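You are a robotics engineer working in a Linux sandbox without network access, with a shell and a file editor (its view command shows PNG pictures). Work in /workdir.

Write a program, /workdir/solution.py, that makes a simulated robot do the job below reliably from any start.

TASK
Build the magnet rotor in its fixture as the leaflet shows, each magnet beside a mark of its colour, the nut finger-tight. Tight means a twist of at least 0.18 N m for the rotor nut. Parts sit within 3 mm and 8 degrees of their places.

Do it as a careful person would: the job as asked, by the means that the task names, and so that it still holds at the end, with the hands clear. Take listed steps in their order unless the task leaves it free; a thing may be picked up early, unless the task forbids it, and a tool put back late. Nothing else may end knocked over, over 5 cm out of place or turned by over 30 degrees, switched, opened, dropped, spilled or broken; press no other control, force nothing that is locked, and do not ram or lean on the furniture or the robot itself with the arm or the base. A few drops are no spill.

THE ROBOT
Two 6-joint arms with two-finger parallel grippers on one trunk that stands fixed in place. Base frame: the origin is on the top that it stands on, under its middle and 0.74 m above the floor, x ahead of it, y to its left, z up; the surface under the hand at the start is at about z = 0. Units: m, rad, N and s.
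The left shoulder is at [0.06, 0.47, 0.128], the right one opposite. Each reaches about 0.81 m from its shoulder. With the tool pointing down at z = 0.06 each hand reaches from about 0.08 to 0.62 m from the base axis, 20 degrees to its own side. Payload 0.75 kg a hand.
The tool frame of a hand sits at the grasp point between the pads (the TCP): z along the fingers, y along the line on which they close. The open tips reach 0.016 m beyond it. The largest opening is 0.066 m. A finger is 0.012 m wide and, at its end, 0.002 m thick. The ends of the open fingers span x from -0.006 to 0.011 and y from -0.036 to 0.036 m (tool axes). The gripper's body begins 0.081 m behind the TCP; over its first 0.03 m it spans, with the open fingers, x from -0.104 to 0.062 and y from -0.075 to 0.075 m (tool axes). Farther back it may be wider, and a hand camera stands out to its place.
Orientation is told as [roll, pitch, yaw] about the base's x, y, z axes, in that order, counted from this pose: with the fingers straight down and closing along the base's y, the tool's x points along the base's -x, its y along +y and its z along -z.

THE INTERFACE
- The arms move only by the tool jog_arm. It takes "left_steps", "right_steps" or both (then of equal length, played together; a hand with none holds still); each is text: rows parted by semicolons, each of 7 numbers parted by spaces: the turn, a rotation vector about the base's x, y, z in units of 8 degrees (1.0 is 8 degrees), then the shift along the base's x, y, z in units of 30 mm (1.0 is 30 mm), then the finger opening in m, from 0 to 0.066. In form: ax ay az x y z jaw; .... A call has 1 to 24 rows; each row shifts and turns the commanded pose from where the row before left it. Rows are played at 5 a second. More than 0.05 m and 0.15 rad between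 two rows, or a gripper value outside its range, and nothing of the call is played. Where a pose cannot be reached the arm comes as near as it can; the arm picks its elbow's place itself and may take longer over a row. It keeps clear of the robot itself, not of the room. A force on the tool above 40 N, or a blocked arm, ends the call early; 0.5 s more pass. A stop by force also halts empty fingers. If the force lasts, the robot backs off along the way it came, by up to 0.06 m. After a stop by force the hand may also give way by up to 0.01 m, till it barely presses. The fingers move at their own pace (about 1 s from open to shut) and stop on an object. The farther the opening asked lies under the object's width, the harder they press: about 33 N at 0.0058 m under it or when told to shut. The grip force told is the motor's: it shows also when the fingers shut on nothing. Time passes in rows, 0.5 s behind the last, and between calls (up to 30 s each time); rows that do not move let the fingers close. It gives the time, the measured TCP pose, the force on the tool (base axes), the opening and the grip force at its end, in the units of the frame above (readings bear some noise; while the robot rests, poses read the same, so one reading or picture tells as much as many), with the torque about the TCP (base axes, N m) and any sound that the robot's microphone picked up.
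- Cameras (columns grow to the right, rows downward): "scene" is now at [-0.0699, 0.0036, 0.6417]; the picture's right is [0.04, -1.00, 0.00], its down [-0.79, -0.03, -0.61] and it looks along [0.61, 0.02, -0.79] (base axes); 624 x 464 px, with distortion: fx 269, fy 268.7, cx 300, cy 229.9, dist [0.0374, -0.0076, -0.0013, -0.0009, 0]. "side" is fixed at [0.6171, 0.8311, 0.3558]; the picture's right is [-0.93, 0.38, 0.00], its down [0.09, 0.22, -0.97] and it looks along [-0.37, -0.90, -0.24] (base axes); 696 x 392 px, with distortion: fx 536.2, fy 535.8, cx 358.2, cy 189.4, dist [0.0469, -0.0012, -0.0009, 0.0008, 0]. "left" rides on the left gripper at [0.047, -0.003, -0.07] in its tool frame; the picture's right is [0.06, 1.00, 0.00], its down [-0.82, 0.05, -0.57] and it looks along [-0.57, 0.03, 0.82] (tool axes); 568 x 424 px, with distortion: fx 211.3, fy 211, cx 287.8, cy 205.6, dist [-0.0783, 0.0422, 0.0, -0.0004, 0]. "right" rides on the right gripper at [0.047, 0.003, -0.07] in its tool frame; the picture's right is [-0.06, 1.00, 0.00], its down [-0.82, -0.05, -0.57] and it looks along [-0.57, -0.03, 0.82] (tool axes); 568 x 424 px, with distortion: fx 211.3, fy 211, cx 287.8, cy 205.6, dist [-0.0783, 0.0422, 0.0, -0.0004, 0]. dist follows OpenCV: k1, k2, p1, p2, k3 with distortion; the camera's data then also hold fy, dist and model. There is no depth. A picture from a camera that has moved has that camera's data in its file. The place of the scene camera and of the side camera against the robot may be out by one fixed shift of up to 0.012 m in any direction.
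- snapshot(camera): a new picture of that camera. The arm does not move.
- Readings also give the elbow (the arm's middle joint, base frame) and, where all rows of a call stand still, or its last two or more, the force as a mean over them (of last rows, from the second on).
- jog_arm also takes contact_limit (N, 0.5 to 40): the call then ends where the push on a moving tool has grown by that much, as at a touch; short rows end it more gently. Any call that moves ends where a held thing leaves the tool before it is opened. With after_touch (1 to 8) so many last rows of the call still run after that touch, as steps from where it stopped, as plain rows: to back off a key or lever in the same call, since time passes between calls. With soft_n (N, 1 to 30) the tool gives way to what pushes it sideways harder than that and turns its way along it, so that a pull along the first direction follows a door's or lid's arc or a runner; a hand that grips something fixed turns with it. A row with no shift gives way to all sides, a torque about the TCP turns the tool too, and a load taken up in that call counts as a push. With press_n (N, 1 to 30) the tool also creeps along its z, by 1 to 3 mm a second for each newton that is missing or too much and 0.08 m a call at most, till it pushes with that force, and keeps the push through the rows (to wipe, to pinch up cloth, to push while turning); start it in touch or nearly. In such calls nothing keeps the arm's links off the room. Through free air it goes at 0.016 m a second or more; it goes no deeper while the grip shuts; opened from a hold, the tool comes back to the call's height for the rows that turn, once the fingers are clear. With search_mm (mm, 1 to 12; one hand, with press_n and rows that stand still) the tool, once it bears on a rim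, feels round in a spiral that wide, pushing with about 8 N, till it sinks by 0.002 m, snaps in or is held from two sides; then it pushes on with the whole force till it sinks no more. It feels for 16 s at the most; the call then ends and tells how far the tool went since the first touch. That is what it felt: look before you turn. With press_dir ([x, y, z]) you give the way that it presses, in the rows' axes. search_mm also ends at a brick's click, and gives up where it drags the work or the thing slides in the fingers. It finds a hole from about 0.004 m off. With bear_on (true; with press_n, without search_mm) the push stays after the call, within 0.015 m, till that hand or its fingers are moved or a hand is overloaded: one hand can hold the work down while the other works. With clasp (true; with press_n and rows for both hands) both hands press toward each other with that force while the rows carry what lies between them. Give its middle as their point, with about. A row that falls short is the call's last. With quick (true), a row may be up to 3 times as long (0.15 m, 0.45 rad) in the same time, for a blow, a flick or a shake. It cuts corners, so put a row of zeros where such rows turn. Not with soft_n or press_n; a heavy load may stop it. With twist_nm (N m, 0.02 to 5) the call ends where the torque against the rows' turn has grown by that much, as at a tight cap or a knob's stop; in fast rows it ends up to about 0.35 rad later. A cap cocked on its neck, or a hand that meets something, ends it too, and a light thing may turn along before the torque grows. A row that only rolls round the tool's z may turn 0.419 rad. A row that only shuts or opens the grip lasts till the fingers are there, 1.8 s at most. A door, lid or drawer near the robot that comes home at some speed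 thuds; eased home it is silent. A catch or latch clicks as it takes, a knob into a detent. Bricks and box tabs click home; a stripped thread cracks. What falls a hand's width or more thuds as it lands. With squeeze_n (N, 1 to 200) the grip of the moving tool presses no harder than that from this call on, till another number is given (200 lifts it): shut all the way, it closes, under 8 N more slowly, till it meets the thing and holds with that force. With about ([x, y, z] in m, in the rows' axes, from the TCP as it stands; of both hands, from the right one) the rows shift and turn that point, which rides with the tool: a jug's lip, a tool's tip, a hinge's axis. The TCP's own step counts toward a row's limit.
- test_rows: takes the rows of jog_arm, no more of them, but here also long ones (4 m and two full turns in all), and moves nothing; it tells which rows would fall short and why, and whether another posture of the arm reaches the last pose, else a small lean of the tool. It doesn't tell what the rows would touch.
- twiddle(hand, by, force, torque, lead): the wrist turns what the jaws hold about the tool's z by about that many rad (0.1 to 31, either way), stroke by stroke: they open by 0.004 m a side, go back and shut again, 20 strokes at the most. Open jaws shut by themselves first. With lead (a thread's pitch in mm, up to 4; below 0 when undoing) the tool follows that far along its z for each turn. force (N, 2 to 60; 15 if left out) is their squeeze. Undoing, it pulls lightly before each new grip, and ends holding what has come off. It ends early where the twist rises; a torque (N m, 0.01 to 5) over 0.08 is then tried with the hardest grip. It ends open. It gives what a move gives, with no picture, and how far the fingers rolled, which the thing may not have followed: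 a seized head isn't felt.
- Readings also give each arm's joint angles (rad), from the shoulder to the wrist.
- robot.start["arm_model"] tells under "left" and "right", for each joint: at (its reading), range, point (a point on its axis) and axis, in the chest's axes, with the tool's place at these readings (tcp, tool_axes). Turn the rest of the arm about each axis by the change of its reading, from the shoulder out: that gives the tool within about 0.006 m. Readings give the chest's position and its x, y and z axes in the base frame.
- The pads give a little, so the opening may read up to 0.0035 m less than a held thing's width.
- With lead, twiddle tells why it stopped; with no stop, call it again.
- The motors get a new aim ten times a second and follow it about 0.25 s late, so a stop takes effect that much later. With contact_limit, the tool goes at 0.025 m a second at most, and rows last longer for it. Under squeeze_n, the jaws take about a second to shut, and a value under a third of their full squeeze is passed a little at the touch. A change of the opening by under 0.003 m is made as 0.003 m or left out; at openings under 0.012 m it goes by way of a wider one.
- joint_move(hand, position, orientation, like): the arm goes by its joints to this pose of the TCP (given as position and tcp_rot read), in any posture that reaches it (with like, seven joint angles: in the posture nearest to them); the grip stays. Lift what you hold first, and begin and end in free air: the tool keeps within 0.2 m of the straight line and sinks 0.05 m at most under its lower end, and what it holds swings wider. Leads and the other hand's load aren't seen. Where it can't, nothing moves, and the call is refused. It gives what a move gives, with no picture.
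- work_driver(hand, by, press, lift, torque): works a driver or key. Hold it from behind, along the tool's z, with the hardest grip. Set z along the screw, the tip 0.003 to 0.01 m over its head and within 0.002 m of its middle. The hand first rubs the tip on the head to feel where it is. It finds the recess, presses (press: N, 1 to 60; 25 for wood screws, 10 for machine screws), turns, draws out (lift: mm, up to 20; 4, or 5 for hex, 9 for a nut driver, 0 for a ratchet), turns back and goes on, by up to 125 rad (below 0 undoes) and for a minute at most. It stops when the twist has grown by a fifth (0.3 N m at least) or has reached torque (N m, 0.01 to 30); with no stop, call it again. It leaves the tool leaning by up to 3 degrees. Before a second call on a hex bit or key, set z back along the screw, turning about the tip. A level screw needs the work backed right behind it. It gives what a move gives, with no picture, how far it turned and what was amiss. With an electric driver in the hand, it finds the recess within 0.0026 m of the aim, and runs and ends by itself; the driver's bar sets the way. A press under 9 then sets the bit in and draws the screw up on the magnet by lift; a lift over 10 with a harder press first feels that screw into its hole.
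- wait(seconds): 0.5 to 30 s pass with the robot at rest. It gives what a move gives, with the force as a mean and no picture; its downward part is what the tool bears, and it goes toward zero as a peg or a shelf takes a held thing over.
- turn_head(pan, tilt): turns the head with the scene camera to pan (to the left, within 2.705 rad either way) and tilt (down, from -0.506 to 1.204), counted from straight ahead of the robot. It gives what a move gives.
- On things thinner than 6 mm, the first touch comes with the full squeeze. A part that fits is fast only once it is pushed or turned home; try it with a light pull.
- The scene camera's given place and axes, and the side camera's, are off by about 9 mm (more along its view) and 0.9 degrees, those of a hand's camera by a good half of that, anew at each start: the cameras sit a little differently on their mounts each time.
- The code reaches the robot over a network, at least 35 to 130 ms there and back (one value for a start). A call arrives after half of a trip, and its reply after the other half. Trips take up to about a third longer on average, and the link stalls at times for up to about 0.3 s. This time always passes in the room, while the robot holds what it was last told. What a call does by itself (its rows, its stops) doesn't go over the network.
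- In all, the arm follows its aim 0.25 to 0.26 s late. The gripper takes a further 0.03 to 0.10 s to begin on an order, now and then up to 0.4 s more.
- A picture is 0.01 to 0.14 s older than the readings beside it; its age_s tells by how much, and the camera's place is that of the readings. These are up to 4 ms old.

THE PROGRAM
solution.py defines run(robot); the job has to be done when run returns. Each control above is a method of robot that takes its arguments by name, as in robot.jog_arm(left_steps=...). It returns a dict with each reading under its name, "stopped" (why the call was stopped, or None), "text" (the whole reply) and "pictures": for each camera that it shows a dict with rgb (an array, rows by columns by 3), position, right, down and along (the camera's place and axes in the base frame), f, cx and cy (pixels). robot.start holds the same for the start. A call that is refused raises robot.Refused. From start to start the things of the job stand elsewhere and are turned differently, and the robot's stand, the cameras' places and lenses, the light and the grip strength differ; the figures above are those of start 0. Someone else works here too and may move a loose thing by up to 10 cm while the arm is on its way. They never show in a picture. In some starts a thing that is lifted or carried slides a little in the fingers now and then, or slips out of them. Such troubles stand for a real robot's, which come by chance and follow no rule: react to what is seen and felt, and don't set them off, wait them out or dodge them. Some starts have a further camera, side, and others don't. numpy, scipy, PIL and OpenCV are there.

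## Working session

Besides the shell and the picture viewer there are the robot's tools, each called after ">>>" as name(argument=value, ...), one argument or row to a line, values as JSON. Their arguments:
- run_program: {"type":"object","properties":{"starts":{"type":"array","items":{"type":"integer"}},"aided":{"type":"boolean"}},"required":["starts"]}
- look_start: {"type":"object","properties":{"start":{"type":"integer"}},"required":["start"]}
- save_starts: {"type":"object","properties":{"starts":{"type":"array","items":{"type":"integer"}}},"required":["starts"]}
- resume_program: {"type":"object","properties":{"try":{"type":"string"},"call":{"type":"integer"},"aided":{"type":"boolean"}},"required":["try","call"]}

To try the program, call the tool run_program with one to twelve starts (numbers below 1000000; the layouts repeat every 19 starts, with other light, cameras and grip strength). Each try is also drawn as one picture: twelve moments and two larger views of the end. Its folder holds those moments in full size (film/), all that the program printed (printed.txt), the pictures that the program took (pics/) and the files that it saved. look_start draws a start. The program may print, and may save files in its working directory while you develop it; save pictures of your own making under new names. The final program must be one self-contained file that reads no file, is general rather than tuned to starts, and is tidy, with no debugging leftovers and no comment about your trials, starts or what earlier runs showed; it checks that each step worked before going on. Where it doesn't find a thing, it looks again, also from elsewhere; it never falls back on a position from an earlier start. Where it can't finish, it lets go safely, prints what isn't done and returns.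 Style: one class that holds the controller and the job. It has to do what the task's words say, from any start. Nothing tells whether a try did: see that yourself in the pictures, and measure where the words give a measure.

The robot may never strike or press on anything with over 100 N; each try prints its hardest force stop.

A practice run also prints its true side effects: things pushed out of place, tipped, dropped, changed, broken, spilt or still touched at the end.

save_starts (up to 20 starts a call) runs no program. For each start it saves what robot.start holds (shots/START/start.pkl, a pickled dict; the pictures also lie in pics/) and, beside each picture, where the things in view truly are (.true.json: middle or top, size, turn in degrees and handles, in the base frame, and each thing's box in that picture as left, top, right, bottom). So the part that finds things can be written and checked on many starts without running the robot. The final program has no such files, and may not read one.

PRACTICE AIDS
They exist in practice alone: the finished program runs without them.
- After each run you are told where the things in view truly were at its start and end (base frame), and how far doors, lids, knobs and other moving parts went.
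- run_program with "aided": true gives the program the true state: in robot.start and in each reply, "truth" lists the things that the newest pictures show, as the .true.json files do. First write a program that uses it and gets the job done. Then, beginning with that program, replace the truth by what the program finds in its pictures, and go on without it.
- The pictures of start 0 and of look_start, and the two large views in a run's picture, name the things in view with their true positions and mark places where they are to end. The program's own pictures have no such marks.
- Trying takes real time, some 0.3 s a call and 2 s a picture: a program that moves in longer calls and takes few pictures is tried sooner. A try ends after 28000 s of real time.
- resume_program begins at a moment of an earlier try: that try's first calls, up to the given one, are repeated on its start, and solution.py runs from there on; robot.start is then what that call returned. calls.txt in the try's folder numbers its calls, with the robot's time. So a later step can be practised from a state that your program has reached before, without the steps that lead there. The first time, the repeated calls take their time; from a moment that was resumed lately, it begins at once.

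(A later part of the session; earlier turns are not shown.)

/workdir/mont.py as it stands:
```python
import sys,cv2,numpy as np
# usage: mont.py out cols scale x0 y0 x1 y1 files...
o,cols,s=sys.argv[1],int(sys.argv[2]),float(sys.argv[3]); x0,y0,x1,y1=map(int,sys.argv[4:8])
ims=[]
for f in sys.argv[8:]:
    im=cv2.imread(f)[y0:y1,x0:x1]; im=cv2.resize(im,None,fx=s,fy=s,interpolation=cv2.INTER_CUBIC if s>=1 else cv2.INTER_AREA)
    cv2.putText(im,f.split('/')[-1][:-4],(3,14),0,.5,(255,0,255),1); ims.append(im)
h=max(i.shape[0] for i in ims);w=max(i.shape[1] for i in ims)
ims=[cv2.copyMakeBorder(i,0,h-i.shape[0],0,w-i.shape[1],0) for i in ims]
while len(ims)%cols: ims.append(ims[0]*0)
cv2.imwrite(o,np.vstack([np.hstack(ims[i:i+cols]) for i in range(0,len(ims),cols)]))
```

```bash
cd /workdir; R=runs/006_start7; ls $R/x_*|tr '\n' ' '; python3 mont.py v/a.png 4 1.3 130 0 450 424 $R/x_09* $R/x_10* $R/x_17* $R/x_18*;  python3 mont.py v/b.png 6 2 215 60 365 280 $R/x_0[2-8]* $R/x_1[23456]*
```

```text
runs/006_start7/x_01_shaft.png runs/006_start7/x_02_shaft.png runs/006_start7/x_03_shaft.png runs/006_start7/x_04_shaft.png runs/006_start7/x_05_shaft.png runs/006_start7/x_06_shaft.png runs/006_start7/x_07_shaft.png runs/006_start7/x_08_shaft.png runs/006_start7/x_09_side.png runs/006_start7/x_10_side.png runs/006_start7/x_11_ing.png runs/006_start7/x_12_ing.png runs/006_start7/x_13_ing.png runs/006_start7/x_14_nut.png runs/006_start7/x_15_nut.png runs/006_start7/x_16_nut.png runs/006_start7/x_17_grip.png runs/006_start7/x_18_grip.png 
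```

View /workdir/v/a.png

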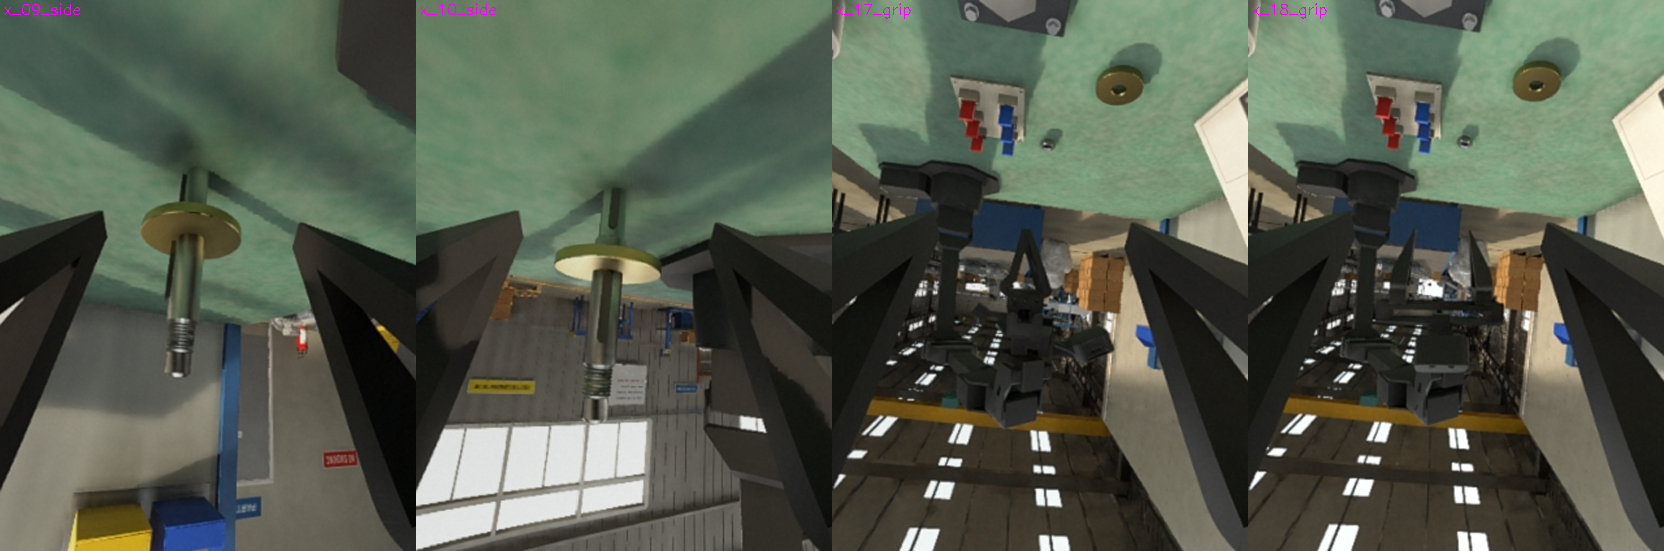

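View /workdir/v/b.png

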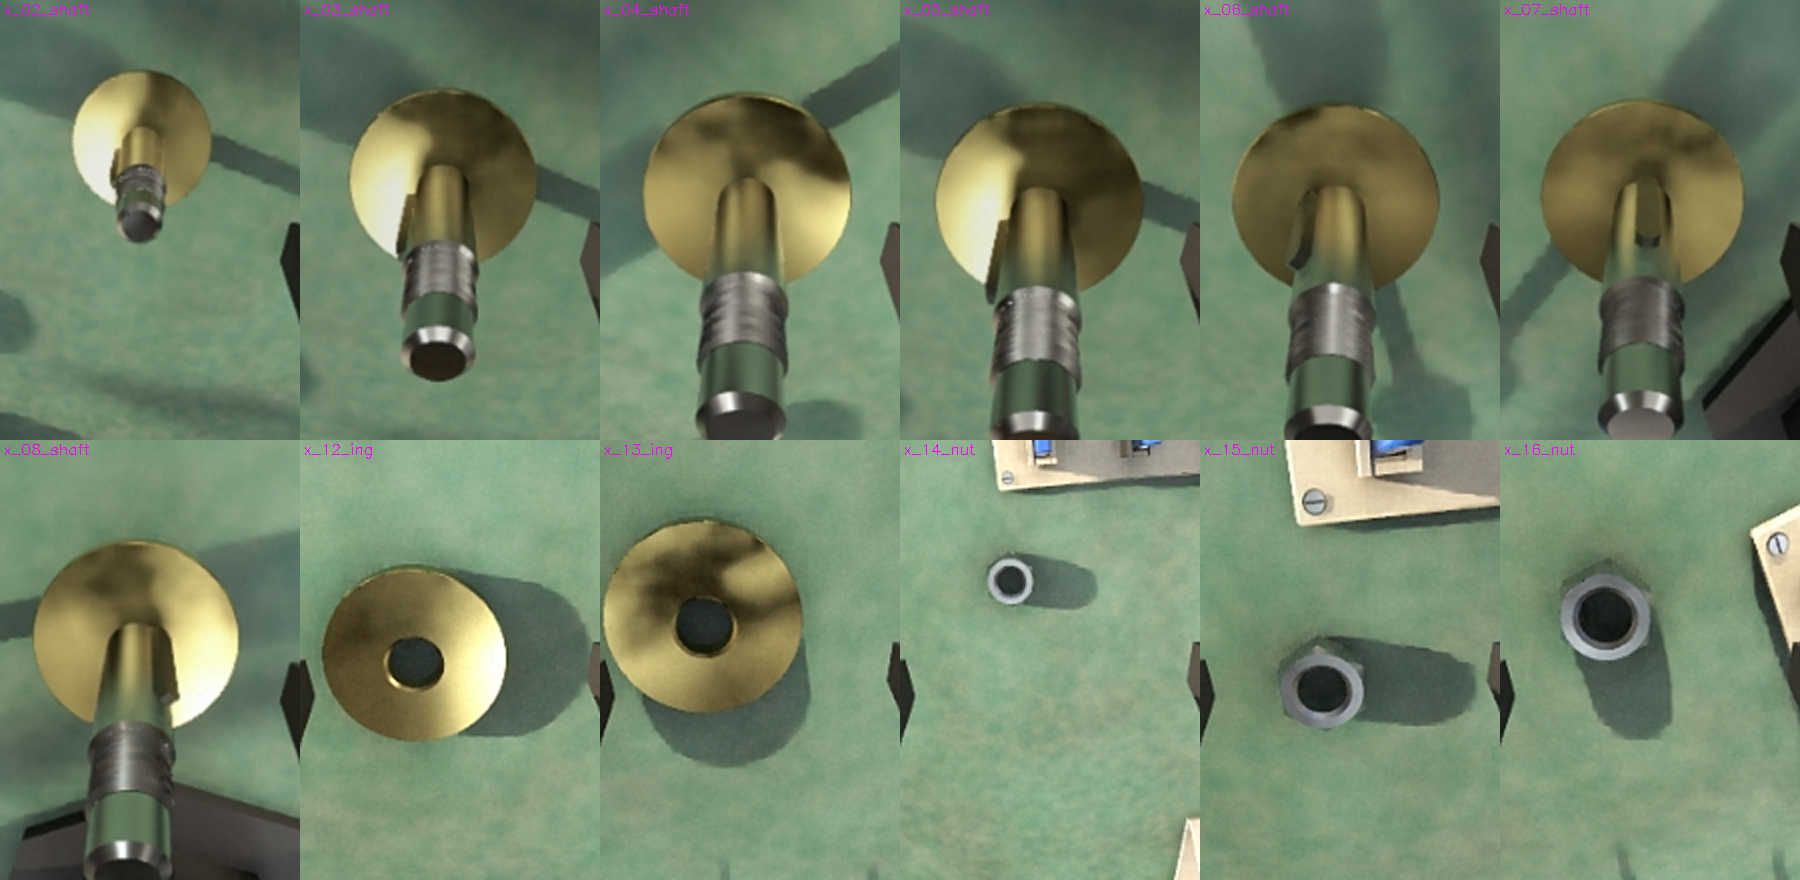

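```bash
mkdir -p /workdir/src; cd /workdir; cat > src/a_geom.py <<'E'
"""Builds the magnet rotor: shaft, core, red magnets, blue magnets, balance ring, nut."""
from types import SimpleNamespace

import cv2
import numpy as np
from scipy.spatial.transform import Rotation

MM, DEG = 1e-3, np.pi / 180
X, Y, Z = np.eye(3)
DOWN = np.diag([-1.0, 1.0, -1.0])


# ---------------------------------------------------------------- poses (4 x 4 matrices)

def pose(position=(0, 0, 0), axes=None):
    result = np.eye(4)
    result[:3, 3] = position
    if axes is not None:
        result[:3, :3] = axes
    return result


def turn(vector):
    return pose(axes=cv2.Rodrigues(np.asarray(vector, float))[0])


def twist(six):
    return pose(six[:3]) @ turn(six[3:])


def inverse(frame):
    return pose(-frame[:3, :3].T @ frame[:3, 3], frame[:3, :3].T)


def apply(frame, points):
    return np.asarray(points, float) @ frame[:3, :3].T + frame[:3, 3]


def gap(start, end):
    """Shift and rotation vector, in the outer axes, that take one pose to another."""
    return np.r_[end[:3, 3] - start[:3, 3], Rotation.from_matrix(end[:3, :3] @ start[:3, :3].T).as_rotvec()]


def norm(vector):
    return np.linalg.norm(vector, axis=-1)


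def wrap(angle, period=2 * np.pi):
    return (angle + period / 2) % period - period / 2


def heading(vector):
    return np.arctan2(vector[1], vector[0])


def bearing(angle):
    return np.array([np.cos(angle), np.sin(angle), 0.0])


def swing(start, end):
    """The least rotation that takes one direction to another."""
    axis = np.cross(start, end)
    return turn(axis / (norm(axis) + 1e-12) * np.arctan2(norm(axis), np.dot(start, end)))


def upright(frame):
    return pose(frame[:3, 3], swing(frame[:3, 2], Z)[:3, :3] @ frame[:3, :3])


def tool_pose(position, yaw, lean=0.0):
    """Fingers down with the camera behind; a lean tips the fingers forward, along the yaw."""
    return pose(position) @ turn(yaw * Z) @ turn(-lean * Y) @ pose(axes=DOWN)


E
cat > src/b_vision.py <<'E'
# ---------------------------------------------------------------- pictures and edge fitting

def to_view(picture):
    axes = Rotation.from_matrix(np.c_[picture["right"], picture["down"], picture["along"]]).as_matrix()
    return SimpleNamespace(image=np.asarray(picture["rgb"], np.float32), pose=pose(picture["position"], axes),
                           focus=np.array([picture["f"], picture.get("fy", picture["f"])]),
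                           middle=np.array([picture["cx"], picture["cy"]]),
                           lens=np.array(picture.get("dist", np.zeros(5)), float), hidden=None)


def project(view, points):
    local = apply(inverse(view.pose), points)
    x, y = (np.clip(local[..., i] / np.maximum(local[..., 2], 1e-3), -2.2, 2.2) for i in (0, 1))
    r = x * x + y * y
    k1, k2, p1, p2, k3 = view.lens
    scale = 1 + r * (k1 + r * (k2 + r * k3))
    bent = [x * scale + 2 * p1 * x * y + p2 * (r + 2 * x * x), y * scale + p1 * (r + 2 * y * y) + 2 * p2 * x * y]
    return np.stack(bent, -1) * view.focus + view.middle


def sample(image, pixels):
    grid = pixels.astype(np.float32).reshape(-1, pixels.shape[-2], 2)
    values = cv2.remap(image, grid[..., 0], grid[..., 1], cv2.INTER_LINEAR, borderMode=cv2.BORDER_REPLICATE)
    return values.reshape(pixels.shape[:-1] + image.shape[2:])


def in_sight(view, pixels):
    size = np.array(view.image.shape[1::-1])
    inside = ((pixels > 2) & (pixels < size - 3)).all(-1)
    if view.hidden is not None:
        column, row = np.moveaxis(np.clip(pixels, 0, size - 1).astype(int), -1, 0)
        inside &= view.hidden[row, column] == 0
    return inside


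def outline_pixels(view, frame, edges):
    """Where edge points fall in the picture, with the outward normal and the tangent there."""
    pixels = project(view, apply(frame, edges[:, :3]))
    along = project(view, apply(frame, edges[:, :3] + 1e-4 * edges[:, 3:6])) - pixels
    along /= norm(along)[:, None] + 1e-12
    return pixels, np.c_[-along[:, 1], along[:, 0]], along


def trace(view, frame, edges, reach):
    """The picture's edge next to each model point, within reach pixels, of the colour step it asks for."""
    pixels, out, along = outline_pixels(view, frame, edges)
    steps = np.arange(-reach - 2, reach + 2.1, 0.5)
    strip = (pixels[:, None, None] + steps[:, None, None] * out[:, None, None]
             + np.array([-1.5, -0.5, 0.5, 1.5])[:, None] * along[:, None, None])
    profile = sample(view.image, strip).mean(2)
    slope = norm(profile[:, 4:-2] - profile[:, 2:-4])
    change = profile[:, 7:-1] - profile[:, 1:-7]
    wanted = (change * edges[:, None, 6:]).sum(-1)
    contrast = np.where(edges[:, 6:].any(1)[:, None], wanted, 0.5 * slope[:, 1:-1])
    steps = steps[4:-4]
    peaks = (slope[:, 1:-1] >= slope[:, 2:]) & (slope[:, 1:-1] > slope[:, :-2]) & (contrast > 4)
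    merit = peaks * np.sqrt(np.abs(contrast)) * np.exp(-0.5 * (steps / reach) ** 2)
    best, rows = merit.argmax(1), np.arange(len(edges))
    before, at, after = (slope[rows, best + i] for i in range(3))
    offset = steps[best] + 0.25 * (before - after) / np.minimum(before - 2 * at + after, -1e-6) * (merit.max(1) > 0)
    visible = in_sight(view, pixels)
    return pixels + offset[:, None] * out, out, visible & (merit.max(1) > 0), visible


def fit(view, model, guess, doubt, reaches=(4, 3, 2, 1.5)):
    """Pose of a model from its edges. doubt: how far the guess may be out along and about its own axes.

    Returns the pose and the share of the visible edge points that agree with it."""
    six, doubt = np.zeros(6), np.asarray(doubt, float)
    for reach in reaches:
        edges = model(apply(inverse(guess @ twist(six)), view.pose[:3, 3]))
        found, out, good, visible = trace(view, guess @ twist(six), edges, reach)
        if good.sum() < 8:
            return guess, 0.0

        def misses(values):
            return ((project(view, apply(guess @ twist(values), edges[good, :3])) - found[good]) * out[good]).sum(1)

        slopes = np.array([(misses(six + 1e-5 * unit) - misses(six)) / 1e-5 for unit in np.eye(6)]).T
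        for _ in range(5):
            miss = misses(six)
            weight = 1 / (1 + (miss / (reach / 4)) ** 2) / max(0.8, reach / 2) ** 2
            six -= np.linalg.solve(slopes.T @ (slopes * weight[:, None]) + np.diag(doubt ** -2),
                                   slopes.T @ (weight * miss) + six / doubt ** 2)
    agree = np.sum(np.abs(misses(six)) < 0.8)
    return guess @ twist(six), agree / max(visible.sum(), 0.3 * len(edges))


def slide(view, model, guess, span):
    """Shifts a guess across the line of sight, by up to span pixels, to where its edges fit best."""
    edges = model(apply(inverse(guess), view.pose[:3, 3]))
    pixels, out, _ = outline_pixels(view, guess, edges)
    smooth = cv2.GaussianBlur(view.image, (0, 0), 1.3)
    slopes = np.stack([cv2.Sobel(smooth, -1, *order) / 8 for order in ((1, 0), (0, 1))], -1)
    if view.hidden is not None:
        slopes[view.hidden > 0] = 0
    slopes = np.pad(slopes, ((2 * span, 2 * span), (2 * span, 2 * span), (0, 0), (0, 0)))
    votes = np.zeros((2 * span + 1, 2 * span + 1))
    for (column, row), normal, colour in zip(np.round(pixels).astype(int) + span, out, edges[:, 6:]):
        patch = slopes[max(row, 0):row + 2 * span + 1, max(column, 0):column + 2 * span + 1]
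        if min(row, column) >= 0 and patch.shape[:2] == votes.shape:
            across = patch @ normal
            step = across @ colour if colour.any() else 0.3 * norm(across)
            votes += np.clip(step, -2, 5) - np.minimum(0.15 * norm(patch @ [normal[1], -normal[0]]), 2.5)
    row, column = np.unravel_index(votes.argmax(), votes.shape)
    centre = apply(guess, edges[:, :3].mean(0))
    sight = centre - view.pose[:3, 3]
    across = np.linalg.svd(sight[None])[2][1:]
    per_metre = (project(view, centre + 1e-4 * across) - project(view, centre)) / 1e-4
    return pose(np.linalg.solve(per_metre.T, [column - span, row - span]) @ across) @ guess


# Edge models are rows of point, tangent and the colour step from the tangent's left to its right.
ANY = (0.0, 0.0, 0.0)
TO_TABLE = (-1.0, 1.0, 0.0)
TO_BRIGHT = (0.2, 0.2, 0.2)
TO_DARK = (-0.2, -0.2, -0.2)
FROM_YELLOW = (-0.25, -0.25, 0.5)
FROM_COLOUR = {"red": (-0.5, 0.25, 0.25), "blue": (0.4, 0.1, -0.5)}


def line(start, end, count, step, trim=0.12):
    start, end = np.array(start, float), np.array(end, float)
    share = np.linspace(trim, 1 - trim, count)[:, None]
    return np.c_[start + share * (end - start), np.tile(np.r_[(end - start) / norm(end - start), step], (count, 1))]


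def arc(radius, height, count, step, first=0.0, last=2 * np.pi):
    angle = first + (last - first) * (np.arange(count) + 0.5) / count
    cos, sin = np.cos(angle), np.sin(angle)
    return np.c_[radius * cos, radius * sin, np.full(count, height), -sin, cos, 0 * cos, np.tile(step, (count, 1))]


def oblong(x0, x1, half, height, counts, step, trim=0.15):
    corners = [(x0, -half, height), (x1, -half, height), (x1, half, height), (x0, half, height)]
    return np.vstack([line(corners[i], corners[(i + 1) % 4], counts[i % 2], step, trim) for i in range(4)])


def flanks(eye, radius, low, high, count, step):
    """The two lines along which an upright cylinder is seen to end."""
    spread = np.arccos(min(radius / max(norm(eye[:2]), 1e-6), 1.0))
    right, left = (radius * bearing(heading(eye) + side * spread) for side in (1, -1))
    return np.vstack([line(right + low * Z, right + high * Z, count, step),
                      line(left + high * Z, left + low * Z, count, step)])


def moved(frame, edges):
    return np.c_[apply(frame, edges[:, :3]), edges[:, 3:6] @ frame[:3, :3].T, edges[:, 6:]]


E
cat > dv.py <<'E'
# dev helpers on top of the program's sources
import glob,pickle
for _f in sorted(glob.glob('/workdir/src/[a-z]_*.py')): exec(compile(open(_f).read(),_f,'exec'))
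np.set_printoptions(suppress=True,linewidth=200)
def load(run): return pickle.load(open(f'/workdir/runs/{run}/log.pkl','rb'))
def fmt(M): v=gap(np.eye(4),M); return f'{np.round(v[:3]*1e3,2)} {np.round(v[3:]/DEG,2)}'
def grid(ims,cols):
    h=max(i.shape[0] for i in ims);w=max(i.shape[1] for i in ims)
    ims=[cv2.copyMakeBorder(i,0,h-i.shape[0],0,w-i.shape[1],0) for i in ims]
    while len(ims)%cols: ims.append(ims[0]*0)
    return np.vstack([np.hstack(ims[i:i+cols]) for i in range(0,len(ims),cols)])
def show(view,items,S=3,pad=8,size=None,txt=None):
    """items: list of (frame, model)"""
    im=cv2.resize(view.image[...,::-1].clip(0,255).astype(np.uint8),None,fx=S,fy=S,interpolation=cv2.INTER_CUBIC); U=[]
    for k,(fr,model) in enumerate(items):
        E=model(apply(inverse(fr),view.pose[:3,3])); u=project(view,apply(fr,E[:,:3])); ok=in_sight(view,u); U.append(u[ok] if ok.any() else u)
        for p in u[ok]: cv2.circle(im,tuple(np.round(((p+.5)*S-.5)*16).astype(int)),14,[(255,0,255),(255,255,0),(0,255,255)][k%3],-1,cv2.LINE_AA,4)
    if pad is not None:
        U=np.vstack(U); lo=(np.clip(U.min(0)-pad,0,400)*S).astype(int); hi=(np.maximum(U.max(0)+pad,lo/S+20)*S).astype(int); im=im[lo[1]:hi[1],lo[0]:hi[0]]
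    if size: im=cv2.resize(im,None,fx=size/max(im.shape[:2]),fy=size/max(im.shape[:2]),interpolation=cv2.INTER_AREA)
    im=np.ascontiguousarray(im)
    if txt: cv2.putText(im,txt,(2,13),0,.45,(255,255,255),1)
    return im
def bundle(views,model,par,free,reaches=(3,2,1.5,1.5),doubt=None):
    """views: [view,frame]; model(par,eye)"""
    n0=len(free)
    for reach in reaches:
        obs=[]
        for v,fr in views:
            eye=apply(inverse(fr),v.pose[:3,3]); obs.append((eye,*trace(v,fr,model(par,eye),reach)))
        def f(j,xp,xv):
            p=dict(par); p.update({k:par[k]+xp[i] for i,k in enumerate(free)}); eye,q,n,ok,_=obs[j]
            return ((project(views[j][0],apply(views[j][1]@twist(xv),model(p,eye)[ok,:3]))-q[ok])*n[ok]).sum(1)
        x=np.zeros(n0+6*len(views)); Js=[]
        for j in range(len(views)):
            r=f(j,x[:n0],np.zeros(6)); Js.append((r,np.array([(f(j,u[:n0]*1e-6,u[n0:]*1e-6)-r)/1e-6 for u in np.eye(n0+6)]).T,np.r_[np.arange(n0),n0+6*j+np.arange(6)]))
        for it in range(8):
            H=np.diag(np.r_[np.full(n0,1e3),np.tile(np.array(doubt if doubt is not None else [1]*6,float)**-2,len(views))]); g=H@x; R=[]
            for r,J,ix in Js:
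                r=r+J@x[ix]; w=1/(1+(r/(reach/4))**2); H[np.ix_(ix,ix)]+=J.T@(J*w[:,None]); g[ix]+=J.T@(w*r); R.append(r)
            x-=np.linalg.solve(H,g)
        for i,k in enumerate(free): par[k]+=x[i]
        for j,v in enumerate(views): v[1]=v[1]@twist(x[n0+6*j:][:6])
    print('med',np.median(np.abs(np.concatenate(R))).round(3),{k:round(float(par[k])*1e3,2) for k in par})
def rectify(view,frame,half,res):
    g=[np.arange(-h,h+res/2,res) for h in half]; A,B=np.meshgrid(-g[0],-g[1],indexing='ij')
    return np.ascontiguousarray(sample(view.image,project(view,apply(frame,np.stack([A,B,0*A],-1))))[...,::-1].clip(0,255).astype(np.uint8))
E
cat > b5.py <<'E'
from dv import *
def shaftm(p,eye):
    a=heading(eye); out=[arc(p['R'],p['zc'],40,TO_TABLE,a-2.5,a+2.5),flanks(eye,p['rt'],.092,.104,6,ANY),flanks(eye,p['rp'],.108,.117,5,ANY),
      arc(p['rq'],p['H'],12,ANY,a-np.pi,a+np.pi),arc(p['rp'],p['zp'],8,ANY,a-1.2,a+1.2),arc(p['rt'],p['zt0'],6,ANY,a-1,a+1),arc(p['rt'],p['zt1'],6,ANY,a-1,a+1),flanks(eye,p['rb'],.05,.085,8,ANY)]
    return np.vstack(out)
par=dict(R=.028,zc=.038,rt=.0069,rp=.0059,rq=.0045,H=.12,zp=.1185,zt0=.09,zt1=.106,rb=.0075)
views=[]
for run,ids,c in (('006_start7',range(1,10),(.25,.407,0)),('004_start3',range(4,8),(.278,.014,0)),('003_start3',range(6,11),(.278,.014,0))):
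    L=load(run)
    for i in ids:
        tag,h,o,rd=L[i]; v=to_view(o['pictures'][h]); best=None
        for dz in (-.008,0,.008):
            g=slide(v,lambda e:arc(.028,.038,40,TO_TABLE),pose(np.array(c)+[0,0,dz]),40)
            g,q=fit(v,lambda e:arc(.028,.038,40,TO_TABLE),g,[.01]*3+[.01,.01,.001],(6,4,3))
            for tx in (-.05,0,.05):
              for ty in (-.05,0,.05):
                g2,q=fit(v,lambda e:shaftm(par,e),g@pose([0,0,.038])@turn([tx,ty,0])@pose([0,0,-.038]),[.01]*3+[.05,.05,.001],(4,3,2,1.5))
                if best is None or q>best[1]: best=(g2,q)
        print(run,i,round(best[1],2),fmt(best[0])); views.append([v,best[0]])
bundle(views,shaftm,par,['zc','rt','rp','rq','zp','zt0','zt1','rb'],(3,2,2,1.5),doubt=[1,1,1,1,1,.001])
cv2.imwrite('v/a.png',grid([show(v,[(g,lambda e:shaftm(par,e))],size=400) for v,g in views],9))
ims=[]
for j in (7,8,9,10,11,12):
    v,g=views[j]; e=apply(inverse(g),v.pose[:3,3]); u=bearing(heading(e))
    im=rectify(v,g@pose([0,0,.06],np.c_[Z,np.cross(u,Z),u]),(.065,.02),.000125)
    for k in range(0,121,5): cv2.line(im,(0,1000-8*k),(10+15*(k%10==0),1000-8*k),(255,0,255))
    ims.append(im)
cv2.imwrite('v/b.png',grid(ims,6))
E
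python3 b5.py
```

```text
006_start7 1 0.84 [252.33 405.98   9.05] [ 0.27 -2.9   0.01]
006_start7 2 0.6 [251.78 405.9    9.19] [ 0.2  -2.31  0.  ]
006_start7 3 0.65 [250.31 404.69   8.94] [-2.98 -2.48 -0.01]
006_start7 4 0.62 [251.47 405.8    9.24] [ 0.24 -1.94  0.01]
006_start7 5 0.54 [253.53 407.35   9.33] [ 2.86 -3.2  -0.01]
006_start7 6 0.61 [252.01 409.98   9.39] [2.9  0.15 0.  ]
006_start7 7 0.57 [249.09 410.83   8.56] [2.73 3.03 0.  ]
006_start7 8 0.57 [251.74 403.81   9.94] [ 2.41 -0.36  0.05]
006_start7 9 0.64 [252.78 413.93   8.71] [ 0.54  1.82 -0.04]
004_start3 4 0.62 [281.02  20.33  15.81] [-0.23  1.06 -0.  ]
004_start3 5 0.62 [276.89  20.73  14.63] [-1.77  0.75 -0.01]
004_start3 6 0.59 [270.14  22.35  15.42] [ 1.73  1.49 -0.02]
004_start3 7 0.62 [271.84  15.49  12.62] [ 0.04 -2.09  0.01]
003_start3 6 0.78 [268.42  21.64   9.84] [1.3  0.42 0.  ]
003_start3 7 0.79 [269.83  21.57   9.67] [ 1.61 -0.09 -0.04]
003_start3 8 0.66 [269.22  17.26  10.82] [ 2.55  1.98 -0.02]
003_start3 9 0.75 [271.39  17.02  10.58] [ 2.14  4.69 -0.06]
003_start3 10 0.85 [272.63  20.15   9.82] [-0.62  2.58  0.02]
med 0.265 {'R': 28.0, 'zc': 38.64, 'rt': 6.7, 'rp': 5.65, 'rq': 4.09, 'H': 120.0, 'zp': 118.3, 'zt0': 89.82, 'zt1': 105.58, 'rb': 7.74}
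```

View /workdir/v/a.png

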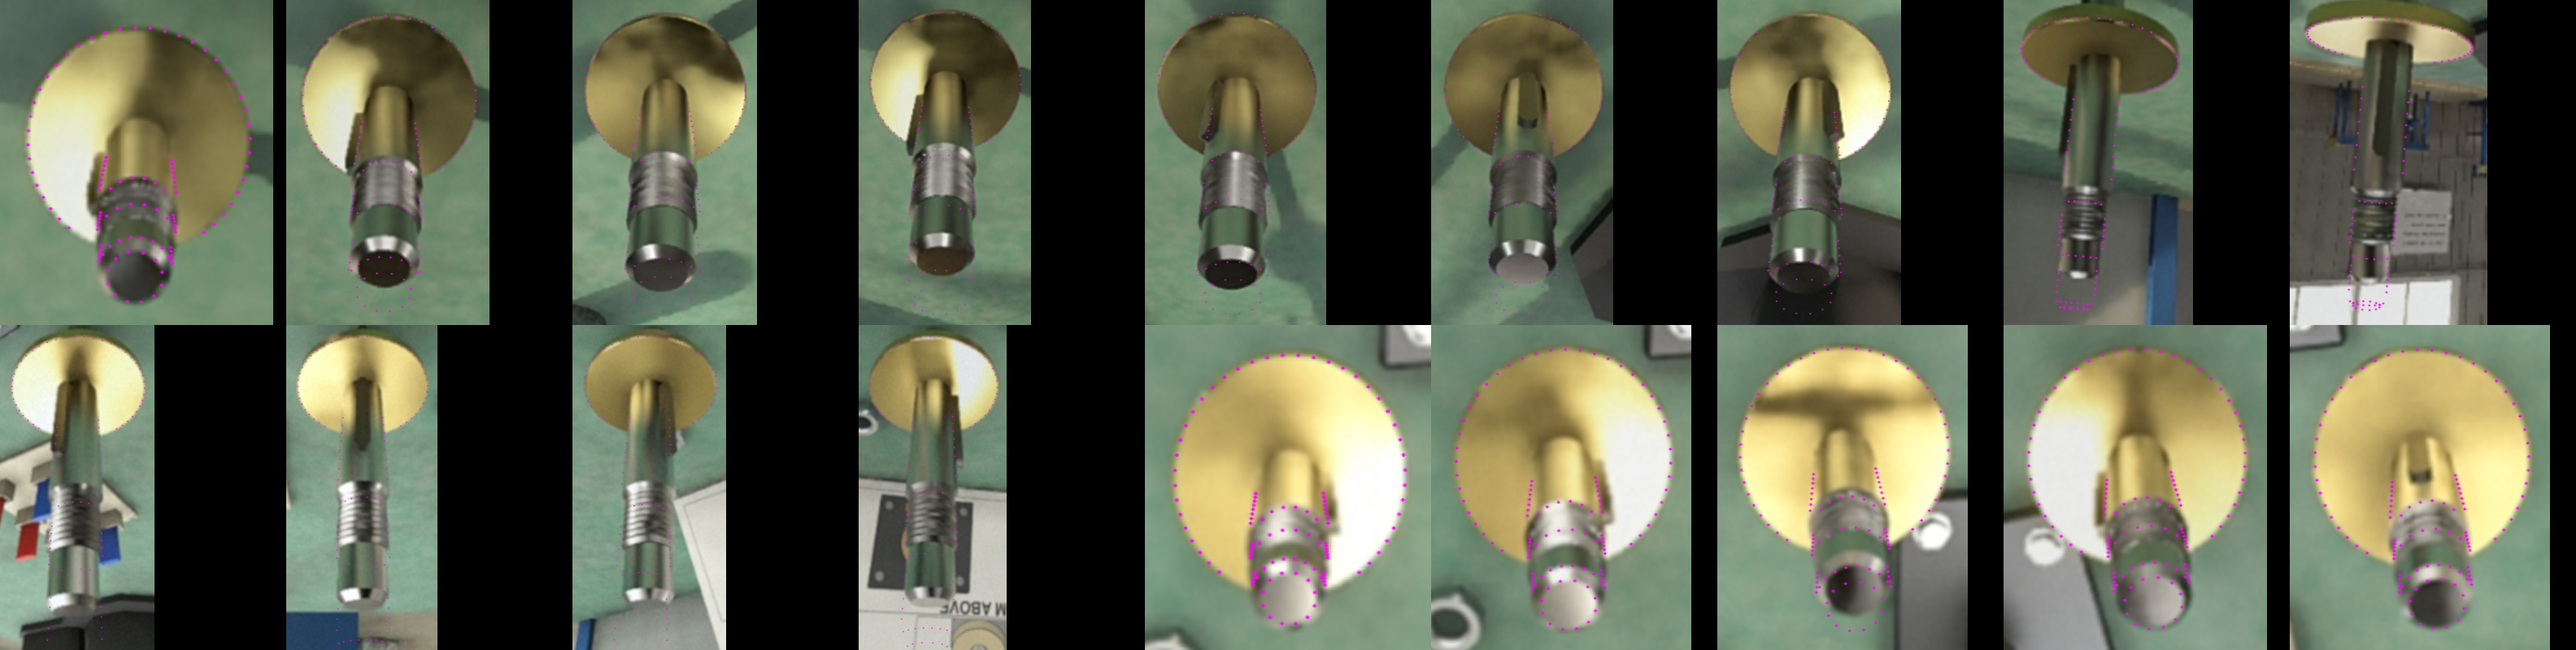

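View /workdir/v/b.png

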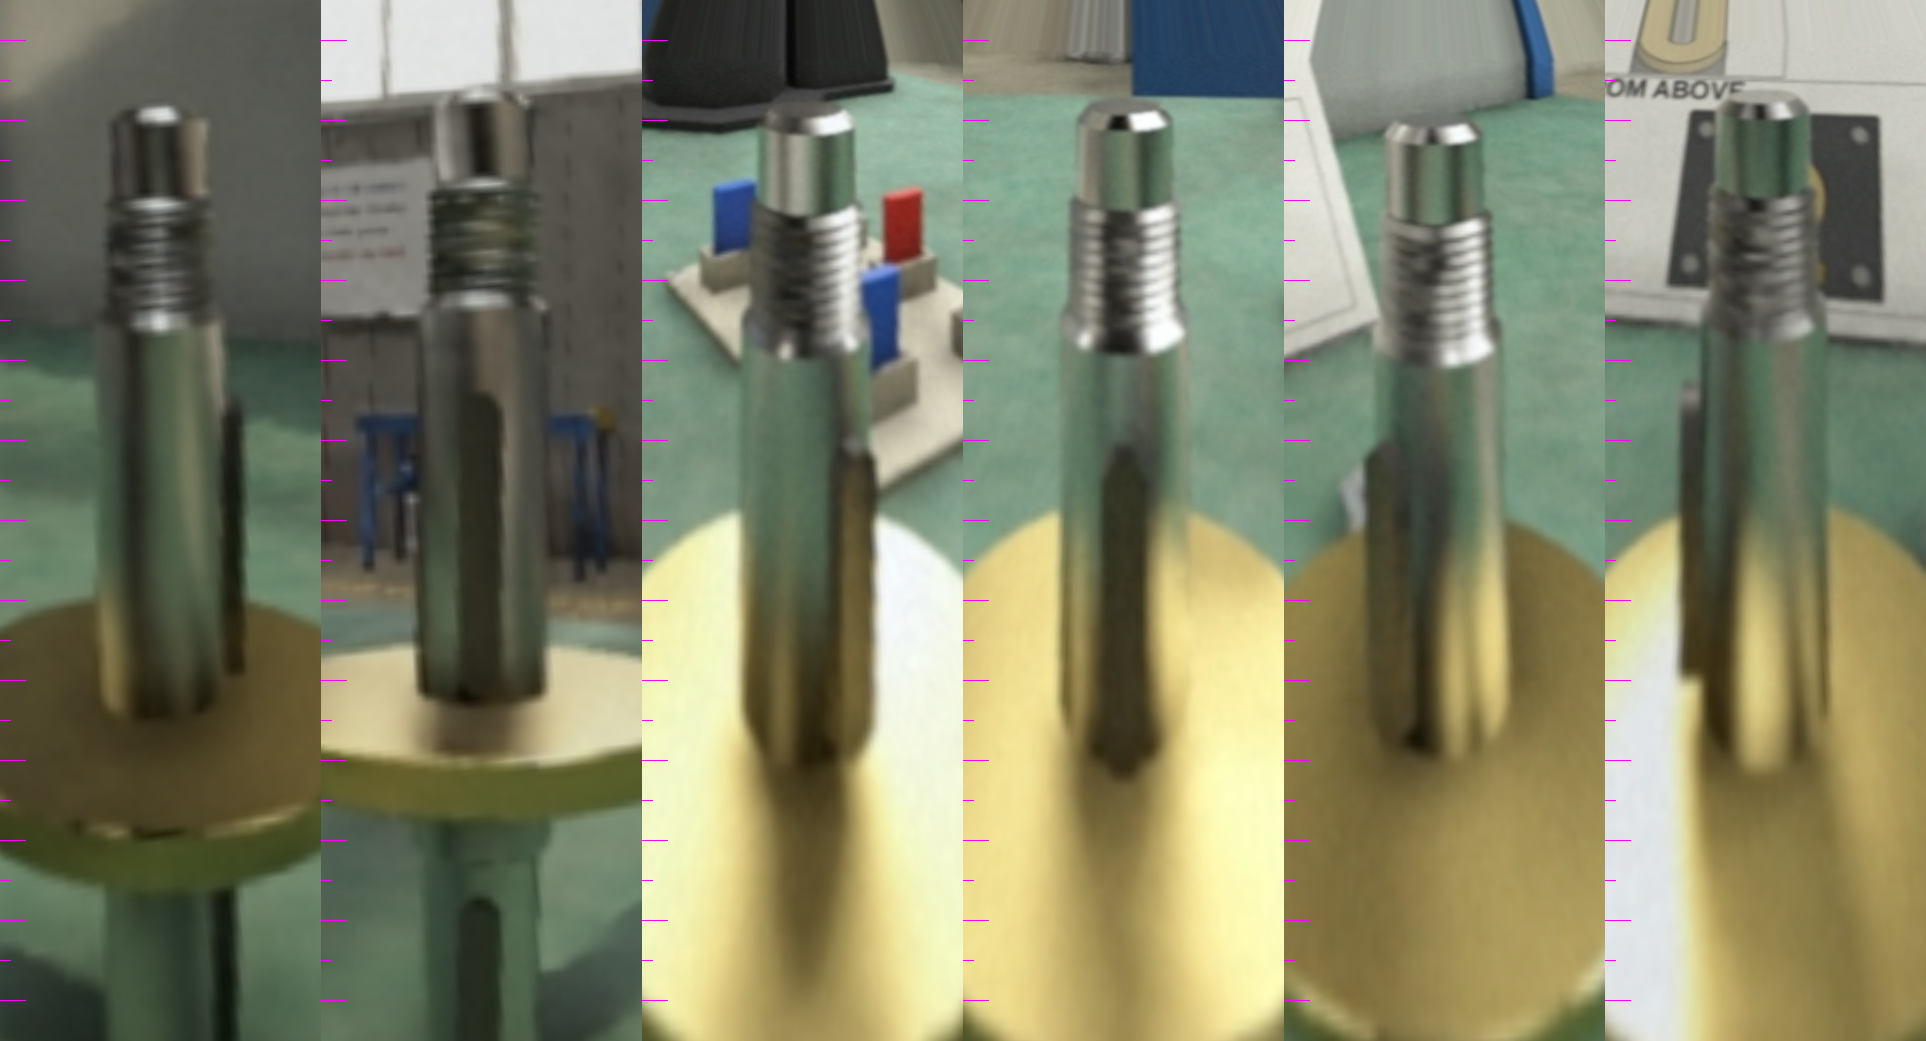

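```bash
cd /workdir && ls -la . src v | head -120
```

```text
.:
total 424
drwxr-xr-x  8 agent agent   4096 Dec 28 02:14 .
drwxr-xr-x 22 root  root    4096 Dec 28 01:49 ..
-rw-r--r--  1 agent agent 343101 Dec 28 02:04 b1.pkl
-rw-r--r--  1 agent agent   1006 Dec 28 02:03 b1.py
-rw-r--r--  1 agent agent   2091 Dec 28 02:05 b2.py
-rw-r--r--  1 agent agent   1847 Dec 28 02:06 b3.py
-rw-r--r--  1 agent agent   2815 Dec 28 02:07 b4.py
-rw-r--r--  1 agent agent   1841 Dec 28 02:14 b5.py
-rw-r--r--  1 agent agent    186 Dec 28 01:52 crop.py
-rw-r--r--  1 agent agent   1552 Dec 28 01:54 devbase.py
-rw-r--r--  1 agent agent   3245 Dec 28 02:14 dv.py
-rw-r--r--  1 agent agent   8384 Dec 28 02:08 geo.py
-rw-r--r--  1 agent agent    675 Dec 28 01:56 mont.py
drwxr-xr-x  2 agent agent   4096 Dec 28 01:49 pics
drwxr-xr-x  8 agent agent   4096 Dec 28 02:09 runs
drwxr-xr-x 21 agent agent   4096 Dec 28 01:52 shots
-rw-r--r--  1 agent agent   2997 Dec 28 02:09 solution.py
drwxr-xr-x  2 agent agent   4096 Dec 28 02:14 src
drwxr-xr-x  3 agent agent   4096 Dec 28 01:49 start0
drwxr-xr-x  2 agent agent   4096 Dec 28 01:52 v

src:
total 20
drwxr-xr-x 2 agent agent 4096 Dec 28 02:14 .
drwxr-xr-x 8 agent agent 4096 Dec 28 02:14 ..
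-rw-r--r-- 1 agent agent 1922 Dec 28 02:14 a_geom.py
-rw-r--r-- 1 agent agent 7695 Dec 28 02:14 b_vision.py

v:
total 7956
drwxr-xr-x 2 agent agent    4096 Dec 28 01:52 .
drwxr-xr-x 8 agent agent    4096 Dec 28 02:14 ..
-rw-r--r-- 1 agent agent 2235126 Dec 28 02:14 a.png
-rw-r--r-- 1 agent agent 4031595 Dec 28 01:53 all.png
-rw-r--r-- 1 agent agent 1867682 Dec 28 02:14 b.png
```

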